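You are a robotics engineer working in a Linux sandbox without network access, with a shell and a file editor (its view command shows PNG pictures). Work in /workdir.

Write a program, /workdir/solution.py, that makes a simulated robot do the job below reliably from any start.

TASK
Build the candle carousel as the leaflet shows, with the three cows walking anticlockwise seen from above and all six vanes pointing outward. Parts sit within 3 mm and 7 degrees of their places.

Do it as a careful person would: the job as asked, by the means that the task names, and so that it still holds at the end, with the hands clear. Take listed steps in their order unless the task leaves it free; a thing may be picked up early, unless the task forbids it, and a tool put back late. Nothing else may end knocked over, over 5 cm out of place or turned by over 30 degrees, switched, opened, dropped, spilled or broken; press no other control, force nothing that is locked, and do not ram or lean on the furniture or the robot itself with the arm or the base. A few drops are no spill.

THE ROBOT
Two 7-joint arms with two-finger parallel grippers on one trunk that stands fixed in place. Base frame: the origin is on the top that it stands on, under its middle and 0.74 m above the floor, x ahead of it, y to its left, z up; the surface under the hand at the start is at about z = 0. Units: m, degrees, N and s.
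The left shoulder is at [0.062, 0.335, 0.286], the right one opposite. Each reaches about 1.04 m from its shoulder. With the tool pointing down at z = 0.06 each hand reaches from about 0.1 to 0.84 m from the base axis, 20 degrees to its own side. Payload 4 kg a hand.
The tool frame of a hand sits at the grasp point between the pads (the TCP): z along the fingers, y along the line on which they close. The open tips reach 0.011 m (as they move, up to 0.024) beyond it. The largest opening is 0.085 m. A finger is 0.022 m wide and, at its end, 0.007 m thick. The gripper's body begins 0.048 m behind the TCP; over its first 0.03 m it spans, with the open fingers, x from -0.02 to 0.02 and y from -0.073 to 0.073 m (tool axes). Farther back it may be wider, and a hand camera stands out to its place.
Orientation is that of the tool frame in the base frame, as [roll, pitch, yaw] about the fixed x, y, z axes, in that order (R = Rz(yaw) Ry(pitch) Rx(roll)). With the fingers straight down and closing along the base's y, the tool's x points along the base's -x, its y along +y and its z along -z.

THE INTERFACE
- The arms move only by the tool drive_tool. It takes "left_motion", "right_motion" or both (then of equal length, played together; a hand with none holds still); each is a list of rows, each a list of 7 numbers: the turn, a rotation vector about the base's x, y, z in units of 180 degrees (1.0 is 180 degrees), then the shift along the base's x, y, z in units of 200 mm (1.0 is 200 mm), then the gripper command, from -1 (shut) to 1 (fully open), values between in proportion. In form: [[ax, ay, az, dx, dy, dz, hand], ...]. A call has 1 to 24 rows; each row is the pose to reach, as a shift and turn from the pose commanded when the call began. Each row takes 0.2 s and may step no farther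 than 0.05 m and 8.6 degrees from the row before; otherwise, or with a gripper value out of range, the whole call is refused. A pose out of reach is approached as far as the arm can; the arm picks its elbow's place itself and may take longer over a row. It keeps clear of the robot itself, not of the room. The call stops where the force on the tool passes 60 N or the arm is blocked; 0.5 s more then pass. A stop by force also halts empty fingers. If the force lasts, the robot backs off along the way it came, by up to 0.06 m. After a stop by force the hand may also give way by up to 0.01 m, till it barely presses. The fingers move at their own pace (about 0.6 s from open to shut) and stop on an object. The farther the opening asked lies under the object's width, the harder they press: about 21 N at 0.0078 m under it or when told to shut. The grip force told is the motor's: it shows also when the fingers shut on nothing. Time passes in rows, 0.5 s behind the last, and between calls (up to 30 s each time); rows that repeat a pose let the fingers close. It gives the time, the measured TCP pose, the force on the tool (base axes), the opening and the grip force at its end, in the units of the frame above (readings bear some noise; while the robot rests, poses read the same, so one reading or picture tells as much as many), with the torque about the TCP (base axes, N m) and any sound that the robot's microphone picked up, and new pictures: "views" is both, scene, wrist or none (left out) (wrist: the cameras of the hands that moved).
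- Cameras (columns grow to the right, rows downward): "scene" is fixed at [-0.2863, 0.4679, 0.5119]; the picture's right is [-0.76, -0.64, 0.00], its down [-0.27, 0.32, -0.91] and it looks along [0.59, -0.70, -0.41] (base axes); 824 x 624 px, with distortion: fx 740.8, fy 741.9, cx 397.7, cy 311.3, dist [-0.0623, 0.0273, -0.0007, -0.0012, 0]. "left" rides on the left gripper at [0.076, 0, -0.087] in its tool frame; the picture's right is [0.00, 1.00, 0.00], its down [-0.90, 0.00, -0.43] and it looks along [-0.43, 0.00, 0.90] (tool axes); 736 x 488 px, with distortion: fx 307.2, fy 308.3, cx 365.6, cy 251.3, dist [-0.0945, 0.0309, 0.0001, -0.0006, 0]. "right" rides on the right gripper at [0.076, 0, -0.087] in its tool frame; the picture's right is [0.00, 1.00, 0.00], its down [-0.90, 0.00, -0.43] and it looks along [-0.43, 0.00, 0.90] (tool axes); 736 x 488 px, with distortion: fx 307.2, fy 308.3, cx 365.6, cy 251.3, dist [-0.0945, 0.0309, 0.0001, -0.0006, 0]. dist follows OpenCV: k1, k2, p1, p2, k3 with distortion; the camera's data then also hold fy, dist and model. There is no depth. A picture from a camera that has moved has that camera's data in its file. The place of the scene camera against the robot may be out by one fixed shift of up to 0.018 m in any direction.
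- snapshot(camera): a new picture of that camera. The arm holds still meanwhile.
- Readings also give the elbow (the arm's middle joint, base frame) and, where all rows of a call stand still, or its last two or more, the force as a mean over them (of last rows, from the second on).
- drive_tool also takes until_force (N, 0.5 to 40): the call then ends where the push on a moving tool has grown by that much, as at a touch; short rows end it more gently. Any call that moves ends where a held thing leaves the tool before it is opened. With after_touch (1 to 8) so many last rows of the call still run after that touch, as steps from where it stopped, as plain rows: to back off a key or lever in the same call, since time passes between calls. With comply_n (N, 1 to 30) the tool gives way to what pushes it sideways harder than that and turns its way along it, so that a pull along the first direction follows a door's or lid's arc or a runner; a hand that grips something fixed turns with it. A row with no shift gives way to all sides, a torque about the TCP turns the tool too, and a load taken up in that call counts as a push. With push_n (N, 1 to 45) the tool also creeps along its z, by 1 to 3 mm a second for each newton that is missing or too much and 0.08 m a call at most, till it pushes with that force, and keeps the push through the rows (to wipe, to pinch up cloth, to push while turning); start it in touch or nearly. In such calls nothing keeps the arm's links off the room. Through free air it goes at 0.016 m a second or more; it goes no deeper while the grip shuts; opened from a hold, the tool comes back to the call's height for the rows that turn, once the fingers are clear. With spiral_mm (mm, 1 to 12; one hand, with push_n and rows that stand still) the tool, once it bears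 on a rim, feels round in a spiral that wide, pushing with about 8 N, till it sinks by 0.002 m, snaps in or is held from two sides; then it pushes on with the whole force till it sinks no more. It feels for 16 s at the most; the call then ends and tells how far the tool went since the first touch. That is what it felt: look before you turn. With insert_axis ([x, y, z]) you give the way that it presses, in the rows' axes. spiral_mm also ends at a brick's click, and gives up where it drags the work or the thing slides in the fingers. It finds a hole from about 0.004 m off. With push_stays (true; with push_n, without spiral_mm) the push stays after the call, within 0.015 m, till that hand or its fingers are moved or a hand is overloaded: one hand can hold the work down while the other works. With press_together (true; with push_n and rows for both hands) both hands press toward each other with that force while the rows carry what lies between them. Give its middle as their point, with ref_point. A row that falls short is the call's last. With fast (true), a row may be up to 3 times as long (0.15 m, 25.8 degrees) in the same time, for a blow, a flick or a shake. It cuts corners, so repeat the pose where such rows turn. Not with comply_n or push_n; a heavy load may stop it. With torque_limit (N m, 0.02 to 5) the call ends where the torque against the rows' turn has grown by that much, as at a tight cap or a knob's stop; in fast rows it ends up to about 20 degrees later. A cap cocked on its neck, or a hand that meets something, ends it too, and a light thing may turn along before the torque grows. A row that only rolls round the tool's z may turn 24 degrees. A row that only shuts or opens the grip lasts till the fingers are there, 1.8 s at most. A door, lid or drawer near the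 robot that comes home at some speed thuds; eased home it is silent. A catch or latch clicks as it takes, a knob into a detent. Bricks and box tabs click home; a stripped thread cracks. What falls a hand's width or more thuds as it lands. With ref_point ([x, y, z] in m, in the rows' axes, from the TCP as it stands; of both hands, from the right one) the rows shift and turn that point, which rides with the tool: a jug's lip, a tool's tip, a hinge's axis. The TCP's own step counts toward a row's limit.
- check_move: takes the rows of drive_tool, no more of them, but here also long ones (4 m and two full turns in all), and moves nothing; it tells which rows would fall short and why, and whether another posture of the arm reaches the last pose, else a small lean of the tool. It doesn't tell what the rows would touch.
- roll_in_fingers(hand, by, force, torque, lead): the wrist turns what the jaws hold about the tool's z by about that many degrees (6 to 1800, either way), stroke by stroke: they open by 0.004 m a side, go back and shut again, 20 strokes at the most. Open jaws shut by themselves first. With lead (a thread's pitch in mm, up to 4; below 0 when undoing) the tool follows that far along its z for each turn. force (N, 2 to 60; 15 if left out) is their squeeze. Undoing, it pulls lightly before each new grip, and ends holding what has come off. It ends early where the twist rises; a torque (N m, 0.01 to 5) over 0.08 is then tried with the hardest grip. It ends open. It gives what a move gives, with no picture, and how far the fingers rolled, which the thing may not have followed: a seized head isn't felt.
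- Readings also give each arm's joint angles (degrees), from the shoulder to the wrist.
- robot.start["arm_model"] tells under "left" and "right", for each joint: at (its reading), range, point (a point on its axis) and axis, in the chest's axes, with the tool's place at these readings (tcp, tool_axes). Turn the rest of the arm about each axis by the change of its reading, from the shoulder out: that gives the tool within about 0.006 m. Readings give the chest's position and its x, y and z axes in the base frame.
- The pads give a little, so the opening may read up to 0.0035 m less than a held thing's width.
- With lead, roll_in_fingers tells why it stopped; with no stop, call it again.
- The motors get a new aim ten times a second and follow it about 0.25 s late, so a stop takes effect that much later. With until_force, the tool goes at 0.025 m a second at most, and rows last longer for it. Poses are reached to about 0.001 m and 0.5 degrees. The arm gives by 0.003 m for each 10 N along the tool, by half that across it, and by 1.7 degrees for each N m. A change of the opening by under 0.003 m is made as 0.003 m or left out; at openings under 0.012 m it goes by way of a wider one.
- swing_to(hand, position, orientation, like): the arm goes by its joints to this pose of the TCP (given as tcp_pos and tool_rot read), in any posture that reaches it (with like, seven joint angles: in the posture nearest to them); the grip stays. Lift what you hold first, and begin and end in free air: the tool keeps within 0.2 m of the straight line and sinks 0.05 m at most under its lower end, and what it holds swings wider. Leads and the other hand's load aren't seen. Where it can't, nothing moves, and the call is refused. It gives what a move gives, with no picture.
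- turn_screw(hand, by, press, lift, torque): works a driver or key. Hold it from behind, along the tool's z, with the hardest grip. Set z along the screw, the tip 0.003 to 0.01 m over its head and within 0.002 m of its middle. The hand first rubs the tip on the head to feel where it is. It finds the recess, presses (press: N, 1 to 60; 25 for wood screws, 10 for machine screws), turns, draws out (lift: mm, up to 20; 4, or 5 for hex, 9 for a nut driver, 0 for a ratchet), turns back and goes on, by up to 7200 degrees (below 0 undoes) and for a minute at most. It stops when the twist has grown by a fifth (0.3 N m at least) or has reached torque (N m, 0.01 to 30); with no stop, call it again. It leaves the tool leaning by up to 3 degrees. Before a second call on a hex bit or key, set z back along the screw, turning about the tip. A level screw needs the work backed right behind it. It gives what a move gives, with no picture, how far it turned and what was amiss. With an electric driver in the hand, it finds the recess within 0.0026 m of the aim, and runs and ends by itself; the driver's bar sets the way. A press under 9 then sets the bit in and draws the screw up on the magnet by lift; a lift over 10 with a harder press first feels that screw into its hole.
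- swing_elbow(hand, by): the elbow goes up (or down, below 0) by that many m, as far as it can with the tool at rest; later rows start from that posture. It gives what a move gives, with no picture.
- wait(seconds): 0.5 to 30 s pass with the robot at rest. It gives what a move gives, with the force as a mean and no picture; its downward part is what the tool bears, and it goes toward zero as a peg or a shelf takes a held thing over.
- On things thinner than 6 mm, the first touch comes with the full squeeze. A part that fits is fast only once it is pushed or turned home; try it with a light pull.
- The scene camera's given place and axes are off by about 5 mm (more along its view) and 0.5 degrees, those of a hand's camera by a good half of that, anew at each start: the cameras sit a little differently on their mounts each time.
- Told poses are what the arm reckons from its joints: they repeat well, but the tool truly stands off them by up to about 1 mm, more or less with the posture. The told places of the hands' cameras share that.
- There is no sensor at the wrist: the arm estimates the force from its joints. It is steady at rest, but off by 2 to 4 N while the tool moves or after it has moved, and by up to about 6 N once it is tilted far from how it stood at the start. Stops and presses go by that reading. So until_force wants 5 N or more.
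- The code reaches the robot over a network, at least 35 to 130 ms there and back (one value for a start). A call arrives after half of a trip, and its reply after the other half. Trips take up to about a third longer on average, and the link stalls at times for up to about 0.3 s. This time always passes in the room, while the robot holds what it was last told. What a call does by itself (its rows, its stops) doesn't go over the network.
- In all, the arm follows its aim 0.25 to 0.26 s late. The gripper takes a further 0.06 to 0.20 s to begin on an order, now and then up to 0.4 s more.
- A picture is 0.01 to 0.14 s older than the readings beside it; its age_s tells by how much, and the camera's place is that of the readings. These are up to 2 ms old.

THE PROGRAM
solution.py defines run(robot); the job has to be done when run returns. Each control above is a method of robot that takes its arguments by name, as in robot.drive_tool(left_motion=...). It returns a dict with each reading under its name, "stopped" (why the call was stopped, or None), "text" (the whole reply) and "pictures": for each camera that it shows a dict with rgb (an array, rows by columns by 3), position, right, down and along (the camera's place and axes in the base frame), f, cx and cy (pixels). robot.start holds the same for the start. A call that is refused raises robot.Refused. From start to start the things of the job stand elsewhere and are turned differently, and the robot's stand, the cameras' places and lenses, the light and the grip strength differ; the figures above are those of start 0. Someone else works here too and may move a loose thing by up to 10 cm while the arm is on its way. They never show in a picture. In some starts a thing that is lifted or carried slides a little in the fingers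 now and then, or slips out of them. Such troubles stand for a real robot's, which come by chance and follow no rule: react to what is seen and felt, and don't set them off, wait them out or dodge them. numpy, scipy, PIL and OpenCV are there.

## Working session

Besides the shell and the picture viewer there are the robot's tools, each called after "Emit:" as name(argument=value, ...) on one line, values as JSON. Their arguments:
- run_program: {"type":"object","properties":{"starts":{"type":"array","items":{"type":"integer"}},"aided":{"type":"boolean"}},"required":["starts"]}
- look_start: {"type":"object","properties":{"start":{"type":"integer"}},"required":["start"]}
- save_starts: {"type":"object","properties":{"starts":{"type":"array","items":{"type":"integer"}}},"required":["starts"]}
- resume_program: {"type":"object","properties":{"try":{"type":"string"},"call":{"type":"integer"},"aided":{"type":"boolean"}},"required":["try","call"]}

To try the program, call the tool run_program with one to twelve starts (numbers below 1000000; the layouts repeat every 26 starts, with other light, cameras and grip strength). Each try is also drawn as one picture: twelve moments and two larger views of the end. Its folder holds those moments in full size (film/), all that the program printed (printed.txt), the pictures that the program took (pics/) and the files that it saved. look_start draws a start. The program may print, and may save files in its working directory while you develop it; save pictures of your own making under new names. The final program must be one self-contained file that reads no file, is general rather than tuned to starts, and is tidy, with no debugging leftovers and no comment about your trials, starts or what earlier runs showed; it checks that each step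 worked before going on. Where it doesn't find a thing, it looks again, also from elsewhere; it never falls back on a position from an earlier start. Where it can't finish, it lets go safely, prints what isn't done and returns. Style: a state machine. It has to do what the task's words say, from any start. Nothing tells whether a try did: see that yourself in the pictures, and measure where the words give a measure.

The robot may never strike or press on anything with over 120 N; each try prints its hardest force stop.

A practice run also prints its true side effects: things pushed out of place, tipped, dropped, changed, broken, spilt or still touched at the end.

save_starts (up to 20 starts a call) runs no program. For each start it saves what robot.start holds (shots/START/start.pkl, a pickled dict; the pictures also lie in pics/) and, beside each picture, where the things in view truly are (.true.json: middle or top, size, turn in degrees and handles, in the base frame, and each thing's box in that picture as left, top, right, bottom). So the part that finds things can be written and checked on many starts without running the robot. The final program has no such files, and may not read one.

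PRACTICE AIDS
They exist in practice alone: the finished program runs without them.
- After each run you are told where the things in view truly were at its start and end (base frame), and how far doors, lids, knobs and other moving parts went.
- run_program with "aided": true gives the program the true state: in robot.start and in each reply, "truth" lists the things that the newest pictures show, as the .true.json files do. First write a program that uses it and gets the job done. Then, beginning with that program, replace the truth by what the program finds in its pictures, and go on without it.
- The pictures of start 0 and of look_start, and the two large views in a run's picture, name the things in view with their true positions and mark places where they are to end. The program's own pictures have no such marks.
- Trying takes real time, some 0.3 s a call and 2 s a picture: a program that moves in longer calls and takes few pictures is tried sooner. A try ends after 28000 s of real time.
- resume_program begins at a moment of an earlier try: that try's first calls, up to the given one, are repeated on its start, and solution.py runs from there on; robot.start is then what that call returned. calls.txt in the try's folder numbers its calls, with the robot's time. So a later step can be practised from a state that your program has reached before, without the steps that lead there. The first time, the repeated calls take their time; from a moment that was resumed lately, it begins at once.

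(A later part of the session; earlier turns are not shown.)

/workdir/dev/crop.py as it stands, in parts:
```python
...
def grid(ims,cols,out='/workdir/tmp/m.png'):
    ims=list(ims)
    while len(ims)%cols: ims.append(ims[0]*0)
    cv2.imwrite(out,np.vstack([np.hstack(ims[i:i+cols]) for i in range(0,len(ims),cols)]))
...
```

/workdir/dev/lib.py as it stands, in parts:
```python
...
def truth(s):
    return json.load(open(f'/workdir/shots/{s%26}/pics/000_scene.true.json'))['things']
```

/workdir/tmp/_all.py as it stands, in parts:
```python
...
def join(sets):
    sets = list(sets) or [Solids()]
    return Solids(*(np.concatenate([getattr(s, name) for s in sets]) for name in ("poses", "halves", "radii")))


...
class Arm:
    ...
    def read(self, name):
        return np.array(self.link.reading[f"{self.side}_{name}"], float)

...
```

```bash
cd /workdir && cat dev/lib.py dev/label.py dev/draw.py dev/crop.py dev/x_survey.py dev/fake.py dev/build.py; cat shots/0/pics/000_scene.true.json | head -c 3500; ls shots/0 shots/0/pics; ls runs | head -60
```

```text
import glob,json,pickle,sys,time,os
_src=''.join(open(f).read() for f in sorted(glob.glob('/workdir/src/*.py')))
open('/workdir/tmp/_all.py','w').write(_src)
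exec(compile(_src,'/workdir/tmp/_all.py','exec'))
np.set_printoptions(precision=4,suppress=True,linewidth=200)
def load_start(s): return pickle.load(open(f'/workdir/shots/{s%26}/start.pkl','rb'))
def load_pic(path):
    d=json.load(open(path[:-4]+'.json')); d['rgb']=cv2.imread(path)[:,:,::-1].copy(); return d
def pic_pose(d): return frame(d['along'],np.array(d['right']),d['position'])
def proj(d,pts):
    c=apply(inverse(pic_pose(d)),pts); x,y=c[:,0]/c[:,2],c[:,1]/c[:,2]; r=x*x+y*y; k=d['dist']
    g=1+k[0]*r+k[1]*r*r
    return np.stack([d['f']*(x*g+2*k[2]*x*y+k[3]*(r+2*x*x))+d['cx'],d['fy']*(y*g+k[2]*(r+2*y*y)+2*k[3]*x*y)+d['cy']],1),c[:,2]
def ray(d,uv):
    K=np.array([[d['f'],0,d['cx']],[0,d['fy'],d['cy']],[0,0,1]]); n=cv2.undistortPoints(np.array([[uv]],float),K,np.array(d['dist'],float))[0,0]
    T=pic_pose(d); return T[:3,3],unit(T[:3,:3]@[n[0],n[1],1])
def triang(obs):
    A=np.zeros((3,3));b=np.zeros(3)
    for d,uv in obs:
        o,r=ray(d,uv); M=np.eye(3)-np.outer(r,r); A+=M; b+=M@o
    return np.linalg.solve(A,b)
def onplane(d,uv,z=0):
    o,r=ray(d,uv); return o+r*(z-o[2])/r[2]
def survey_pics(s):
    return [load_pic(f) for f in sorted(glob.glob(f'/workdir/runs/00[678]_start{s}/pics/*.png')) if '000_' not in f]
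def survey_files(s):
    return [f for f in sorted(glob.glob(f'/workdir/runs/00[678]_start{s}/pics/*.png')) if '000_' not in f]
def truth(s):
    return json.load(open(f'/workdir/shots/{s%26}/pics/000_scene.true.json'))['things']
exec(open('/workdir/dev/draw.py').read())
LONG=((16,7),(12,5),(8,4),(6,3),(4,2),(3,1.2),(2,.7),(2,.5),(2,.5))
def sviews(s):
    _L.clear();return [mkview(load_pic(f),f.split('_')[-1][:-4]) for f in survey_files(s)]
def truth_things(s):
    o=[]
    for t in truth(s):
        n=t['name'].split()[-1];c=np.array(t['centre']);y=t['yaw']
        if n=='base':o.append(Thing(BASE,upright((*c[:2],0),y)))
        if n=='hub':o.append(Thing(HUB,upright((*c[:2],0),y)))
        if n=='crossbar' and t['tilt']<2:o.append(Thing(CROSSBAR,upright((*c[:2],0),y)))
        if n=='pillar':o.append(Thing(PILLAR,upright((*c[:2],.024),y)))
        if n=='candle':o.append(Thing(CANDLE,upright((*c[:2],.024),y)))
        if n=='cow' and t['tilt']<2:o.append(Thing(COW,upright(c,y)@shift(-COW.shape.middle)))
        if n=='vane' and t['tilt']<2:o.append(Thing(VANE,upright(c,y)@shift(-VANE.shape.middle)))
        if n=='vane' and t['tilt']==75:o.append(Thing(VANE,upright(c,y)@turn(Y,-5.2)@turn(X,-75)@shift(-VANE.shape.middle)))
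    return o
KINDS={k.name:k for k in list(globals().values()) if isinstance(k,Kind)}
def boot(s):
    b=pickle.load(open('/workdir/tmp/boot.pkl','rb'))[s];vs=sviews(s)
    for k,l in _L.items(): l.offset=b['lens'][k[2]]
    return vs,[Thing(KINDS[n],T) for n,T,q in b['things']]
exec(open('/workdir/dev/crop.py').read())
_L={}
def mkview(d,side=None,width=.085,lens=None):
    if lens is None:
        k=(round(d['f'],3),round(d['cx'],3),side); lens=_L.setdefault(k,None) or Lens(d); _L[k]=lens
    tool=pic_pose(d)@inverse(CAMERA)
    return View(lens,d,finger_solids(width).grown(.003).at(tool))
def overlay(v,things,c,half,N=480,gamma=.75,edges=True,img=None):
    """crop round c with the visible edge points of things [(shape,pose)]"""
    (u,),(z,)=v.project(np.array([c])); r=half*v.lens.focal/max(z,.03); k=N/2/r
    M=np.array([[k,0,N/2-k*u[0]],[0,k,N/2-k*u[1]]]); im=cv2.warpAffine((v.rgb if img is None else img)[:,:,::-1],M,(N,N),flags=cv2.INTER_CUBIC)
    im=(255*(im/255.)**gamma).astype(np.uint8)
    for i,(s,T) in enumerate(things if edges else []):
        e=Edges(v,s,T,things[:i]+things[i+1:],2,1.5); t,w=e.match(np.zeros(len(e.points)),.6)
        for p,ww in zip(e.pixels,w):
            q=np.rint(8*(M[:,:2]@p+M[:,2])).astype(int); cv2.circle(im,tuple(q.tolist()),8,(0,255,0) if ww>.5 else (255,80,255),-1,cv2.LINE_AA,3)
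    return im
exec(open('/workdir/dev/lib.py').read())
def upview(d,c,half,N=560,gamma=.8):
    """virtual pinhole view centred on c with z up; returns image and its camera"""
    o=np.array(d['position']);a=unit(np.array(c)-o); up=Z if abs(a[2])<.97 else X
    T=frame(a,np.cross(a,up),o); f=N/2/(half/norm(np.array(c)-o))
    v=dict(position=o,along=T[:3,2],right=T[:3,0],down=T[:3,1],f=f,fy=f,cx=N/2,cy=N/2,dist=[0]*5)
    u,w=np.meshgrid(np.arange(N),np.arange(N));P=apply(T,np.stack([(u-N/2)/f,(w-N/2)/f,u*0+1],-1).reshape(-1,3))
    uv,_=proj(d,P);im=cv2.remap(d['rgb'][:,:,::-1].copy(),uv[:,0].reshape(N,N).astype('f4'),uv[:,1].reshape(N,N).astype('f4'),cv2.INTER_CUBIC)
    return (255*(im/255.)**gamma).astype(np.uint8),v
def grid(ims,cols,out='/workdir/tmp/m.png'):
    ims=list(ims)
    while len(ims)%cols: ims.append(ims[0]*0)
    cv2.imwrite(out,np.vstack([np.hstack(ims[i:i+cols]) for i in range(0,len(ims),cols)]))
def R5(n): return load_pic(glob.glob(f'/workdir/runs/005_start2/pics/{n:03d}_*.png')[0])
import time
np.set_printoptions(precision=3,suppress=True,linewidth=200)
SURVEY={'right':[(.30,-.31,15,15),(.28,-.12,-15,15),(.33,-.20,-90,25),(.21,-.18,-90,20),(.28,-.08,180,24),(.30,-.28,180,24)],
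        'left':[(.31,.20,15,15),(.30,.0,10,15),(.33,.04,90,20),(.20,.06,90,20),(.29,.18,180,24),(.30,.03,180,25)]}
PARK={'left':(-25,-5,0,95,0,90),'right':(4,-18,0,80,0,100)}
def run(robot):
    link=Link(robot); arms={s:Arm(link,s) for s in('left','right')}
    W=join([TABLE,TRUNK,block((-1,-1,0),(1,-.445,2)),block((.68,-1,0),(1,1,2)),block((.0,-1,0),(.6,1,.18)),
       block((0,-1,0),(.1,1,.33)).at(shift((.45,0,0))@turn(Y,35))])
    def world(h): return W+arms['left' if h=='right' else 'right'].solids().grown(.02)
    def go(h,q):
        a=arms[h];t=link.reading['clock'];q0=a.joints;a.travel(q,world(h));log.append((round(np.degrees(np.abs(q-q0).max())),round(link.reading['clock']-t,1)))
    def park(h): go(h,np.r_[np.radians(PARK[h]),np.clip(arms[h].joints[6],-2.8,2.8)])
    t=time.time();log=[]
    park('right')
    for h in('left','right'):
        todo=[shift((x,y,.35))@frame(-Z,-level(yaw))@turn(Y,-lean)@turn(Z,90)@inverse(CAMERA) for x,y,yaw,lean in SURVEY[h]]
        while todo:
            o=[arms[h].postures(T,world(h)) for T in todo]
            c=[(x[1][0]+.3*np.abs(x[0][0]-arms[h].joints).max()) if len(x[0]) else 99 for x in o];i=int(np.argmin(c))
            if c[i]==99: print('no posture',h,todo[i][:3,3]);break
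            go(h,o[i][0][0]);todo.pop(i)
            link.call('snapshot',camera=h)
        if h=='left': park(h)
    print('real',round(time.time()-t),log)
# kinematic stand-in for the robot, to catch errors before a try
class FakeRobot:
    class Refused(Exception): pass
    def __init__(s,n):
        s.start=load_start(n); s.start['truth']=json.load(open(f'/workdir/shots/{n%26}/pics/000_scene.true.json'))['things']
        s.K={h:Kinematics(s.start['arm_model'][h],shift(s.start['chest position'])) for h in('left','right')}
        s.q={h:np.radians(s.start[h+'_joint angles']) for h in s.K}; s.n=0; s.w={h:.085 for h in s.K}
    def reply(s):
        o={'stopped':None,'text':'','clock':0,'pictures':{}}; s.n+=1
        for h in s.K:
            T=s.K[h].tool_at(s.q[h]); o[h+'_tcp_pos']=T[:3,3]; o[h+'_tool_rot']=Rotation.from_matrix(T[:3,:3]).as_euler('xyz',degrees=True); o[h+'_joint angles']=np.degrees(s.q[h]); o[h+'_gripper_width']=s.w[h]
        return o
    def swing_to(s,hand,position,orientation,like): s.q[hand]=np.radians(like); return s.reply()
    def drive_tool(s,**k):
        for h in s.K:
            if h+'_motion' in k:
                T0=s.K[h].tool_at(s.q[h])
                for r in k[h+'_motion']:
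                    T=pose(Rotation.from_rotvec(np.array(r[:3])*np.pi).as_matrix()@T0[:3,:3],T0[:3,3]+.2*np.array(r[3:6])); s.q[h]=s.K[h].solve(T,s.q[h][None])[0][0]; s.w[h]=(r[6]+1)*.0425
        return s.reply()
    def snapshot(s,camera):
        o=s.reply(); d=dict(s.start['pictures'][camera])
        if camera!='scene':
            T=s.K[camera].tool_at(s.q[camera])@CAMERA; d.update(position=T[:3,3],right=T[:3,0],down=T[:3,1],along=T[:3,2])
        o['pictures']={camera:d}; return o
import glob,sys
src=''.join(open(f).read() for f in sorted(glob.glob('/workdir/src/*.py')))
for f in sys.argv[1:]: src+='\n\n'+open(f).read()
open('/workdir/solution.py','w').write(src); compile(src,'solution.py','exec')
{"time_s": 0.0, "things": [{"name": "carousel base", "centre": [0.292, -0.096, 0.009], "size": [0.166, 0.166, 0.018], "yaw": -92.0, "tilt": 0, "foot_top_z": [0.0, 0.018], "box": [268, 374, 405, 459]}, {"name": "carousel platter", "centre": [0.295, 0.171, 0.084], "size": [0.099, 0.099, 0.158], "yaw": -106.0, "tilt": 10, "foot_top_z": [-0.006, 0.174], "box": [170, 470, 209, 532]}, {"name": "wooden cow", "centre": [0.391, -0.397, 0.02], "size": [0.044, 0.014, 0.04], "yaw": 27.0, "tilt": 0, "foot_top_z": [0.0, 0.04], "box": [410, 296, 437, 323]}, {"name": "wooden cow", "centre": [0.168, -0.295, 0.016], "size": [0.044, 0.014, 0.04], "yaw": -176.0, "tilt": 67, "foot_top_z": [-0.012, 0.044], "box": [492, 365, 517, 393]}, {"name": "wooden cow", "centre": [0.353, 0.017, 0.007], "size": [0.044, 0.014, 0.04], "yaw": -49.0, "tilt": 92, "foot_top_z": [-0.001, 0.014], "box": [218, 422, 253, 450]}, {"name": "carousel pillar", "centre": [0.41, -0.244, 0.082], "size": [0.018, 0.018, 0.137], "yaw": -90.0, "tilt": 0, "foot_top_z": [0.013, 0.15], "box": [342, 256, 356, 340]}, {"name": "carousel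 candle", "centre": [0.233, -0.302, 0.045], "size": [0.014, 0.014, 0.066], "yaw": -90.0, "tilt": 0, "foot_top_z": [0.012, 0.078], "box": [465, 321, 477, 362]}, {"name": "carousel pillar", "centre": [0.41, -0.3, 0.082], "size": [0.018, 0.018, 0.137], "yaw": -90.0, "tilt": 0, "foot_top_z": [0.013, 0.15], "box": [369, 246, 381, 327]}, {"name": "carousel candle", "centre": [0.293, -0.301, 0.045], "size": [0.014, 0.014, 0.066], "yaw": -90.0, "tilt": 0, "foot_top_z": [0.012, 0.078], "box": [431, 310, 442, 349]}, {"name": "carousel crossbar", "centre": [0.338, 0.145, 0.006], "size": [0.164, 0.024, 0.012], "yaw": -80.0, "tilt": 0, "foot_top_z": [0.0, 0.012], "box": [169, 447, 209, 472]}, {"name": "carousel hub", "centre": [0.106, -0.077, 0.013], "size": [0.054, 0.062, 0.025], "yaw": -100.0, "tilt": 0, "foot_top_z": [0.0, 0.025], "box": [418, 479, 457, 504]}, {"name": "carousel vane", "centre": [0.444, 0.142, 0.029], "size": [0.077, 0.033, 0.029], "yaw": 0.0, "tilt": 0, "foot_top_z": [0.015, 0.044]}, {"name": "carousel vane", "centre": [0.426, 0.218, 0.01], "size": [0.077, 0.033, 0.029], "yaw": -169.0, "tilt": 75, "foot_top_z": [-0.013, 0.033]}, {"name": "carousel vane", "centre": [0.439, -0.034, 0.029], "size": [0.077, 0.033, 0.029], "yaw": -169.0, "tilt": 0, "foot_top_z": [0.015, 0.044], "box": [197, 366, 250, 393]}, {"name": "carousel vane", "centre": [0.183, -0.119, 0.01], "size": [0.077, 0.033, 0.029], "yaw": 76.0, "tilt": 75, "foot_top_z": [-0.013, 0.033], "box": [388, 424, 445, 459]}, {"name": "carousel vane", "centre": [0.444, -0.11, 0.029], "size": [0.077, 0.033, 0.029], "yaw": 0.0, "tilt": 0, "foot_top_z": [0.015, 0.044], "box": [240, 345, 286, 371]}]}shots/0:
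pics
start.pkl

shots/0/pics:
000_left.json
000_left.png
000_left.true.json
000_right.json
000_right.png
000_right.true.json
000_scene.json
000_scene.png
000_scene.true.json
003_start2
004_start2
005_start2
006_start0
006_start1
006_start2
006_start3
006_start4
006_start5
006_start6
006_start7
006_start8
007_start10
007_start11
007_start12
007_start13
007_start14
007_start15
007_start16
007_start17
007_start9
008_start18
008_start19
008_start20
008_start21
008_start22
008_start23
008_start24
008_start25
```

View /workdir/tmp/lay0.png

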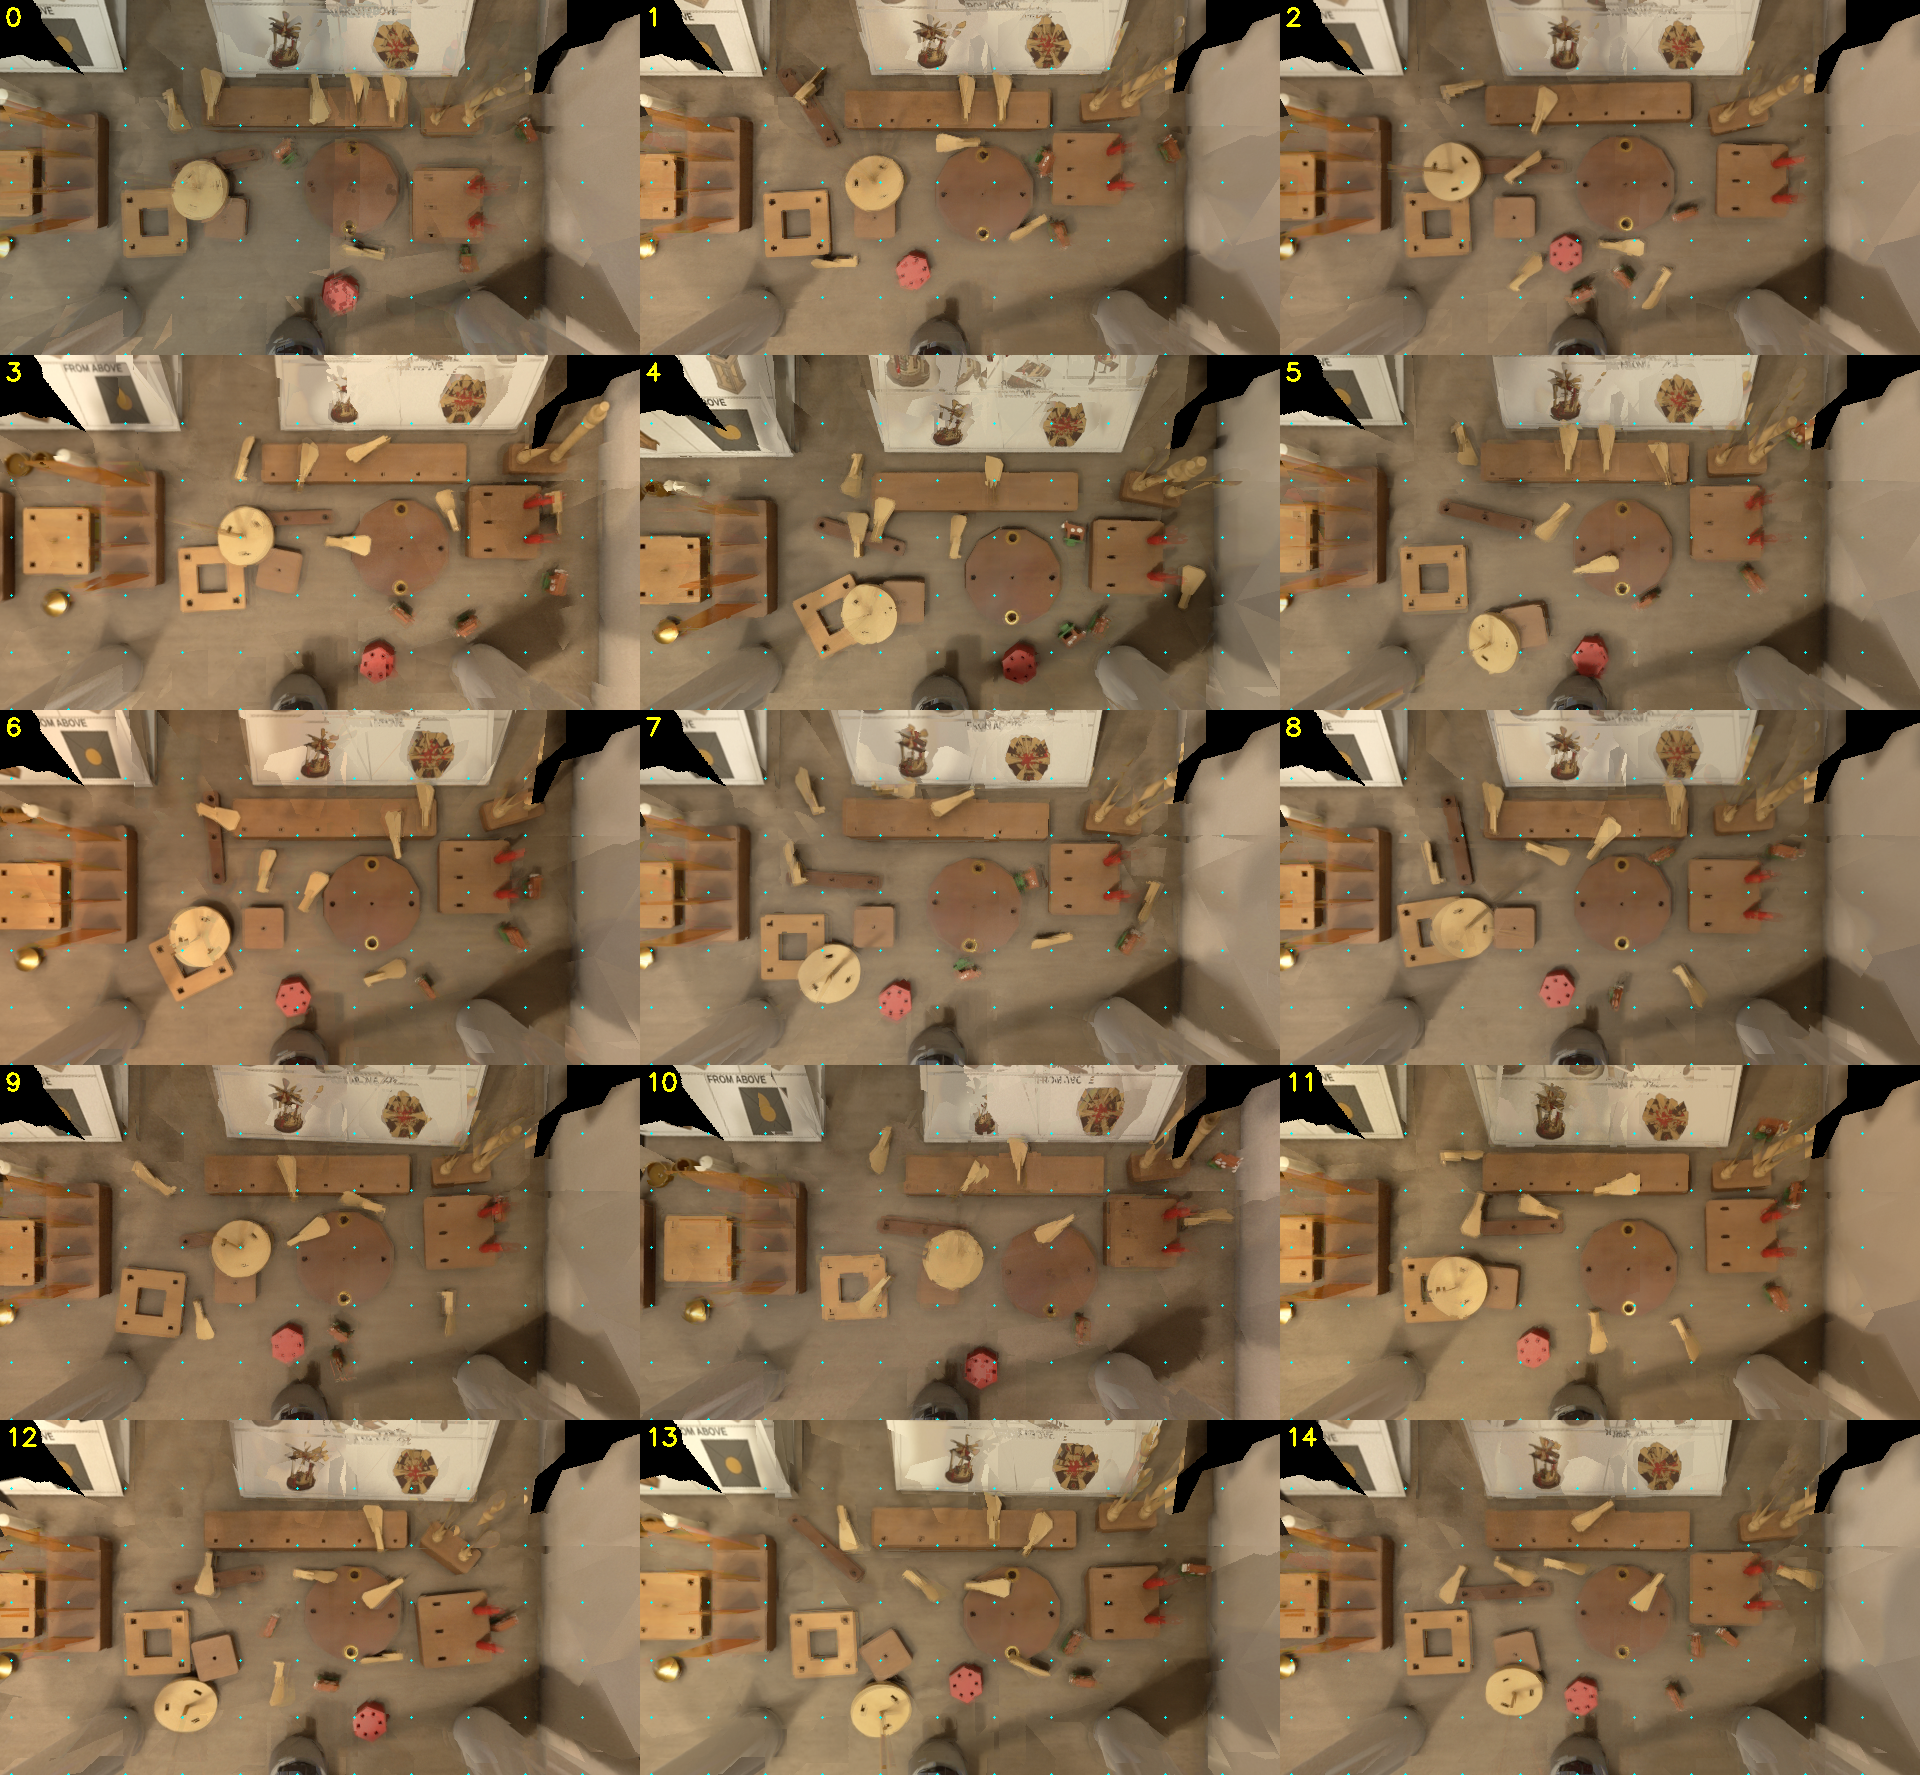

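View /workdir/start0/pics/000_scene.png

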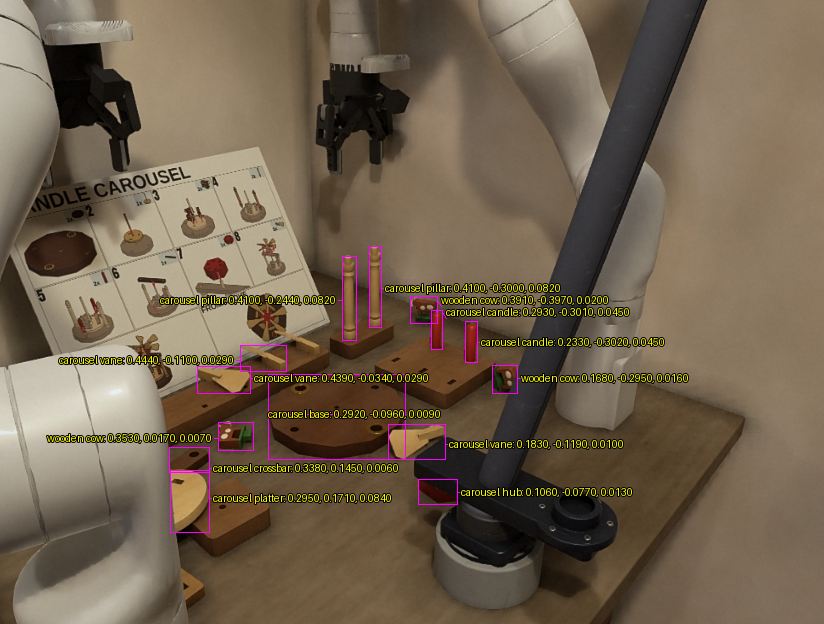

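```bash
cd /workdir && ls runs/004_start2/pics | head -30; export OPENBLAS_NUM_THREADS=1; cat > tmp/t.py <<'E'
exec(open('/workdir/dev/lib.py').read())
for s in range(26):
    d={}
    for t in truth(s): d.setdefault(t['name'].split()[-1],[]).append(t)
    print(s,' '.join(f"{k[:4]}:"+','.join(f"{t['tilt']}@{t['centre'][2]*1000:.0f}" for t in d[k]) for k in('platter','crossbar','hub','cow','vane')), 'byaw',d['base'][0]['yaw'])
E
python3 tmp/t.py
```

```text
000_left.json
000_left.png
000_right.json
000_right.png
000_scene.json
000_scene.png
004_right.json
004_right.png
006_right.json
006_right.png
008_right.json
008_right.png
010_right.json
010_right.png
013_right.json
013_right.png
015_right.json
015_right.png
018_right.json
018_right.png
021_right.json
021_right.png
023_right.json
023_right.png
025_right.json
025_right.png
0 plat:10@84 cros:0@6 hub:0@13 cow:0@20,67@16,92@7 vane:0@29,75@10,0@29,75@10,0@29 byaw -92.0
1 plat:18@77 cros:0@6 hub:0@13 cow:50@16,0@20,0@20 vane:90@17,48@7,75@10,0@29,0@29 byaw -90.0
2 plat:0@79 cros:0@6 hub:0@13 cow:0@20,0@20,0@20 vane:75@10,0@29,75@10,161@9,75@10 byaw -90.0
3 plat:10@81 cros:0@6 hub:0@13 cow:0@20,0@20,0@20 vane:0@29,75@10,28@14,0@29,75@10 byaw -90.0
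4 plat:10@83 cros:0@6 hub:0@13 cow:92@7,0@20,92@7 vane:75@10,0@17,28@23,0@29,75@10 byaw -90.0
5 plat:19@77 cros:0@6 hub:0@13 cow:0@20,0@20,0@20 vane:75@10,0@23,0@29,0@29,0@29 byaw -90.0
6 plat:0@91 cros:0@6 hub:0@13 cow:0@20,0@20,0@20 vane:27@20,48@7,30@30,63@9,75@10 byaw -90.0
7 plat:18@76 cros:0@6 hub:0@13 cow:92@7,92@7,0@20 vane:74@16,75@10,175@11,0@29,75@10 byaw -96.0
8 plat:28@81 cros:0@6 hub:0@13 cow:0@20,0@20,0@20 vane:0@29,48@7,75@10,23@19,75@10 byaw -90.0
9 plat:10@83 cros:0@6 hub:0@13 cow:0@20,0@20,0@20 vane:161@9,75@10,0@29,90@11,75@10 byaw -90.0
10 plat:17@88 cros:0@6 hub:0@13 cow:0@20,0@20,0@20 vane:75@10,0@17,0@29,0@29,0@23 byaw -88.0
11 plat:0@91 cros:0@6 hub:0@13 cow:0@20,0@20,0@20 vane:75@10,48@7,30@11,48@7,0@29 byaw -89.0
12 plat:17@76 cros:0@6 hub:0@13 cow:0@20,0@20,0@20 vane:30@11,72@19,75@10,87@11,0@23 byaw -94.0
13 plat:18@76 cros:0@6 hub:0@13 cow:0@20,0@20,0@20 vane:0@23,24@7,0@29,0@29,75@10 byaw -90.0
14 plat:18@77 cros:0@6 hub:0@13 cow:0@20,0@20,0@20 vane:122@11,75@10,0@29,48@7,24@7 byaw -90.0
15 plat:20@77 cros:0@6 hub:0@13 cow:0@20,0@20,0@20 vane:24@7,0@29,0@29,48@7,75@10 byaw -90.0
16 plat:7@82 cros:0@6 hub:0@13 cow:0@20,0@20,0@20 vane:75@10,46@13,27@14,161@9,34@18 byaw -90.0
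17 plat:20@78 cros:0@6 hub:0@13 cow:0@20,95@22,92@7 vane:75@10,91@17,0@23,75@10,75@10 byaw -87.0
18 plat:17@76 cros:0@6 hub:0@13 cow:0@20,0@20,0@20 vane:175@11,75@10,87@11,144@22,75@10 byaw -90.0
19 plat:20@78 cros:0@6 hub:0@13 cow:92@7,0@20,92@7 vane:161@9,0@29,24@7,0@29,26@14 byaw -89.0
20 plat:7@82 cros:0@6 hub:0@13 cow:0@20,0@20,0@20 vane:75@10,26@19,75@10,48@7,0@23 byaw -90.0
21 plat:0@93 cros:0@6 hub:0@13 cow:0@20,0@20,0@20 vane:48@7,75@10,161@9,75@10,75@10 byaw -90.0
22 plat:23@79 cros:0@6 hub:0@13 cow:0@20,0@20,0@20 vane:75@10,90@11,161@9,0@23,0@29 byaw -90.0
23 plat:3@91 cros:0@6 hub:0@13 cow:0@20,0@20,0@20 vane:0@29,0@29,27@14,0@23,75@10 byaw -90.0Traceback (most recent call last):
  File "/workdir/tmp/t.py", line 5, in <module>
    print(s,' '.join(f"{k[:4]}:"+','.join(f"{t['tilt']}@{t['centre'][2]*1000:.0f}" for t in d[k]) for k in('platter','crossbar','hub','cow','vane')), 'byaw',d['base'][0]['yaw'])
            ~~~~~~~~^^^^^^^^^^^^^^^^^^^^^^^^^^^^^^^^^^^^^^^^^^^^^^^^^^^^^^^^^^^^^^^^^^^^^^^^^^^^^^^^^^^^^^^^^^^^^^^^^^^^^^^^^^^^^^^^^^^^^^^^^^^^^^^^
  File "/workdir/tmp/t.py", line 5, in <genexpr>
    print(s,' '.join(f"{k[:4]}:"+','.join(f"{t['tilt']}@{t['centre'][2]*1000:.0f}" for t in d[k]) for k in('platter','crossbar','hub','cow','vane')), 'byaw',d['base'][0]['yaw'])
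                                                                                            ~^^^
KeyError: 'hub'
```

```bash
cd /workdir && export OPENBLAS_NUM_THREADS=1; cat > tmp/t.py <<'E'
exec(open('/workdir/dev/crop.py').read())
ims=[]
for f in sorted(glob.glob('runs/004_start2/pics/0[012][1-9]*_right.png'))+['runs/004_start2/pics/010_right.png']:
    ims.append(cv2.resize(cv2.imread(f),None,fx=.6,fy=.6)); cv2.putText(ims[-1],f[-13:],(5,20),0,.6,(0,255,255))
grid(ims,4)
E
python3 tmp/t.py
```

```text
(no output)
```

View /workdir/tmp/m.png

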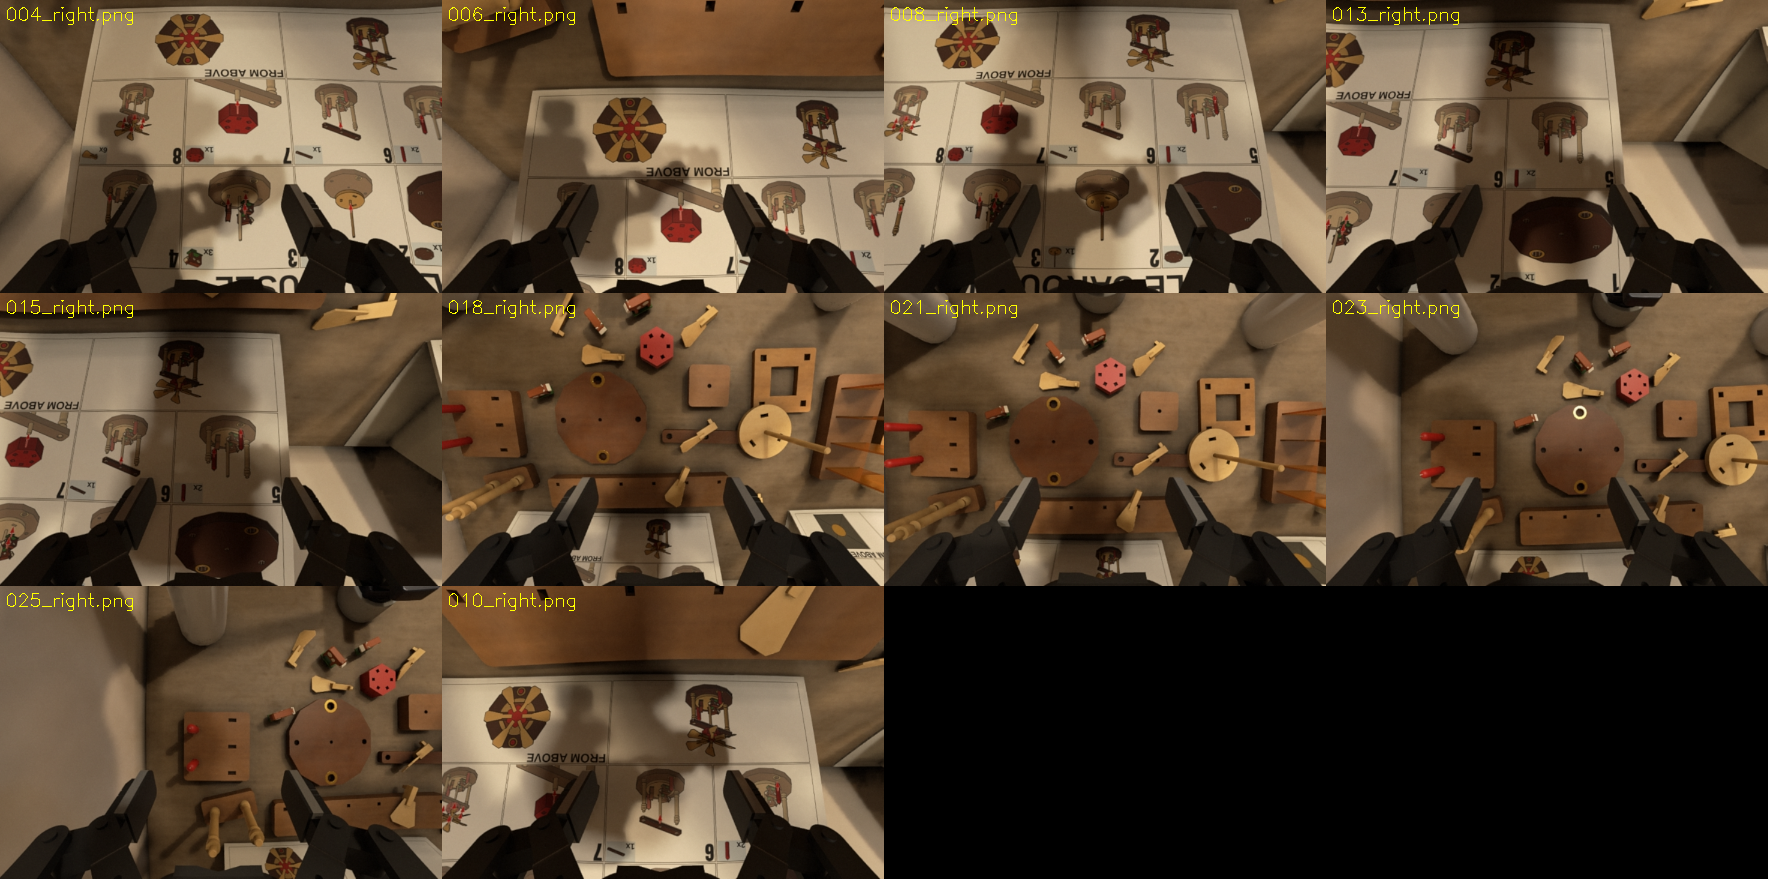

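```bash
cd /workdir && export OPENBLAS_NUM_THREADS=1; cat > tmp/t.py <<'E'
exec(open('/workdir/dev/crop.py').read())
def c(n,x,y,r):
    im=cv2.imread(f'runs/004_start2/pics/{n:03d}_right.png'); x=int(x/.6);y=int(y/.6)
    im=cv2.resize(im[max(y-r,0):y+r,x-r:x+r][::-1,::-1],(520,520),interpolation=cv2.INTER_CUBIC); return (255*(im/255.)**.6).astype(np.uint8)
grid([c(4,350,205,70),c(8,1102-884,190,70),c(4,240,200,70),c(6,630-442,128,75),c(10,518-442,715-586,65),c(13,1560-1326,228,100)],3)
E
python3 tmp/t.py
```

```text
(no output)
```

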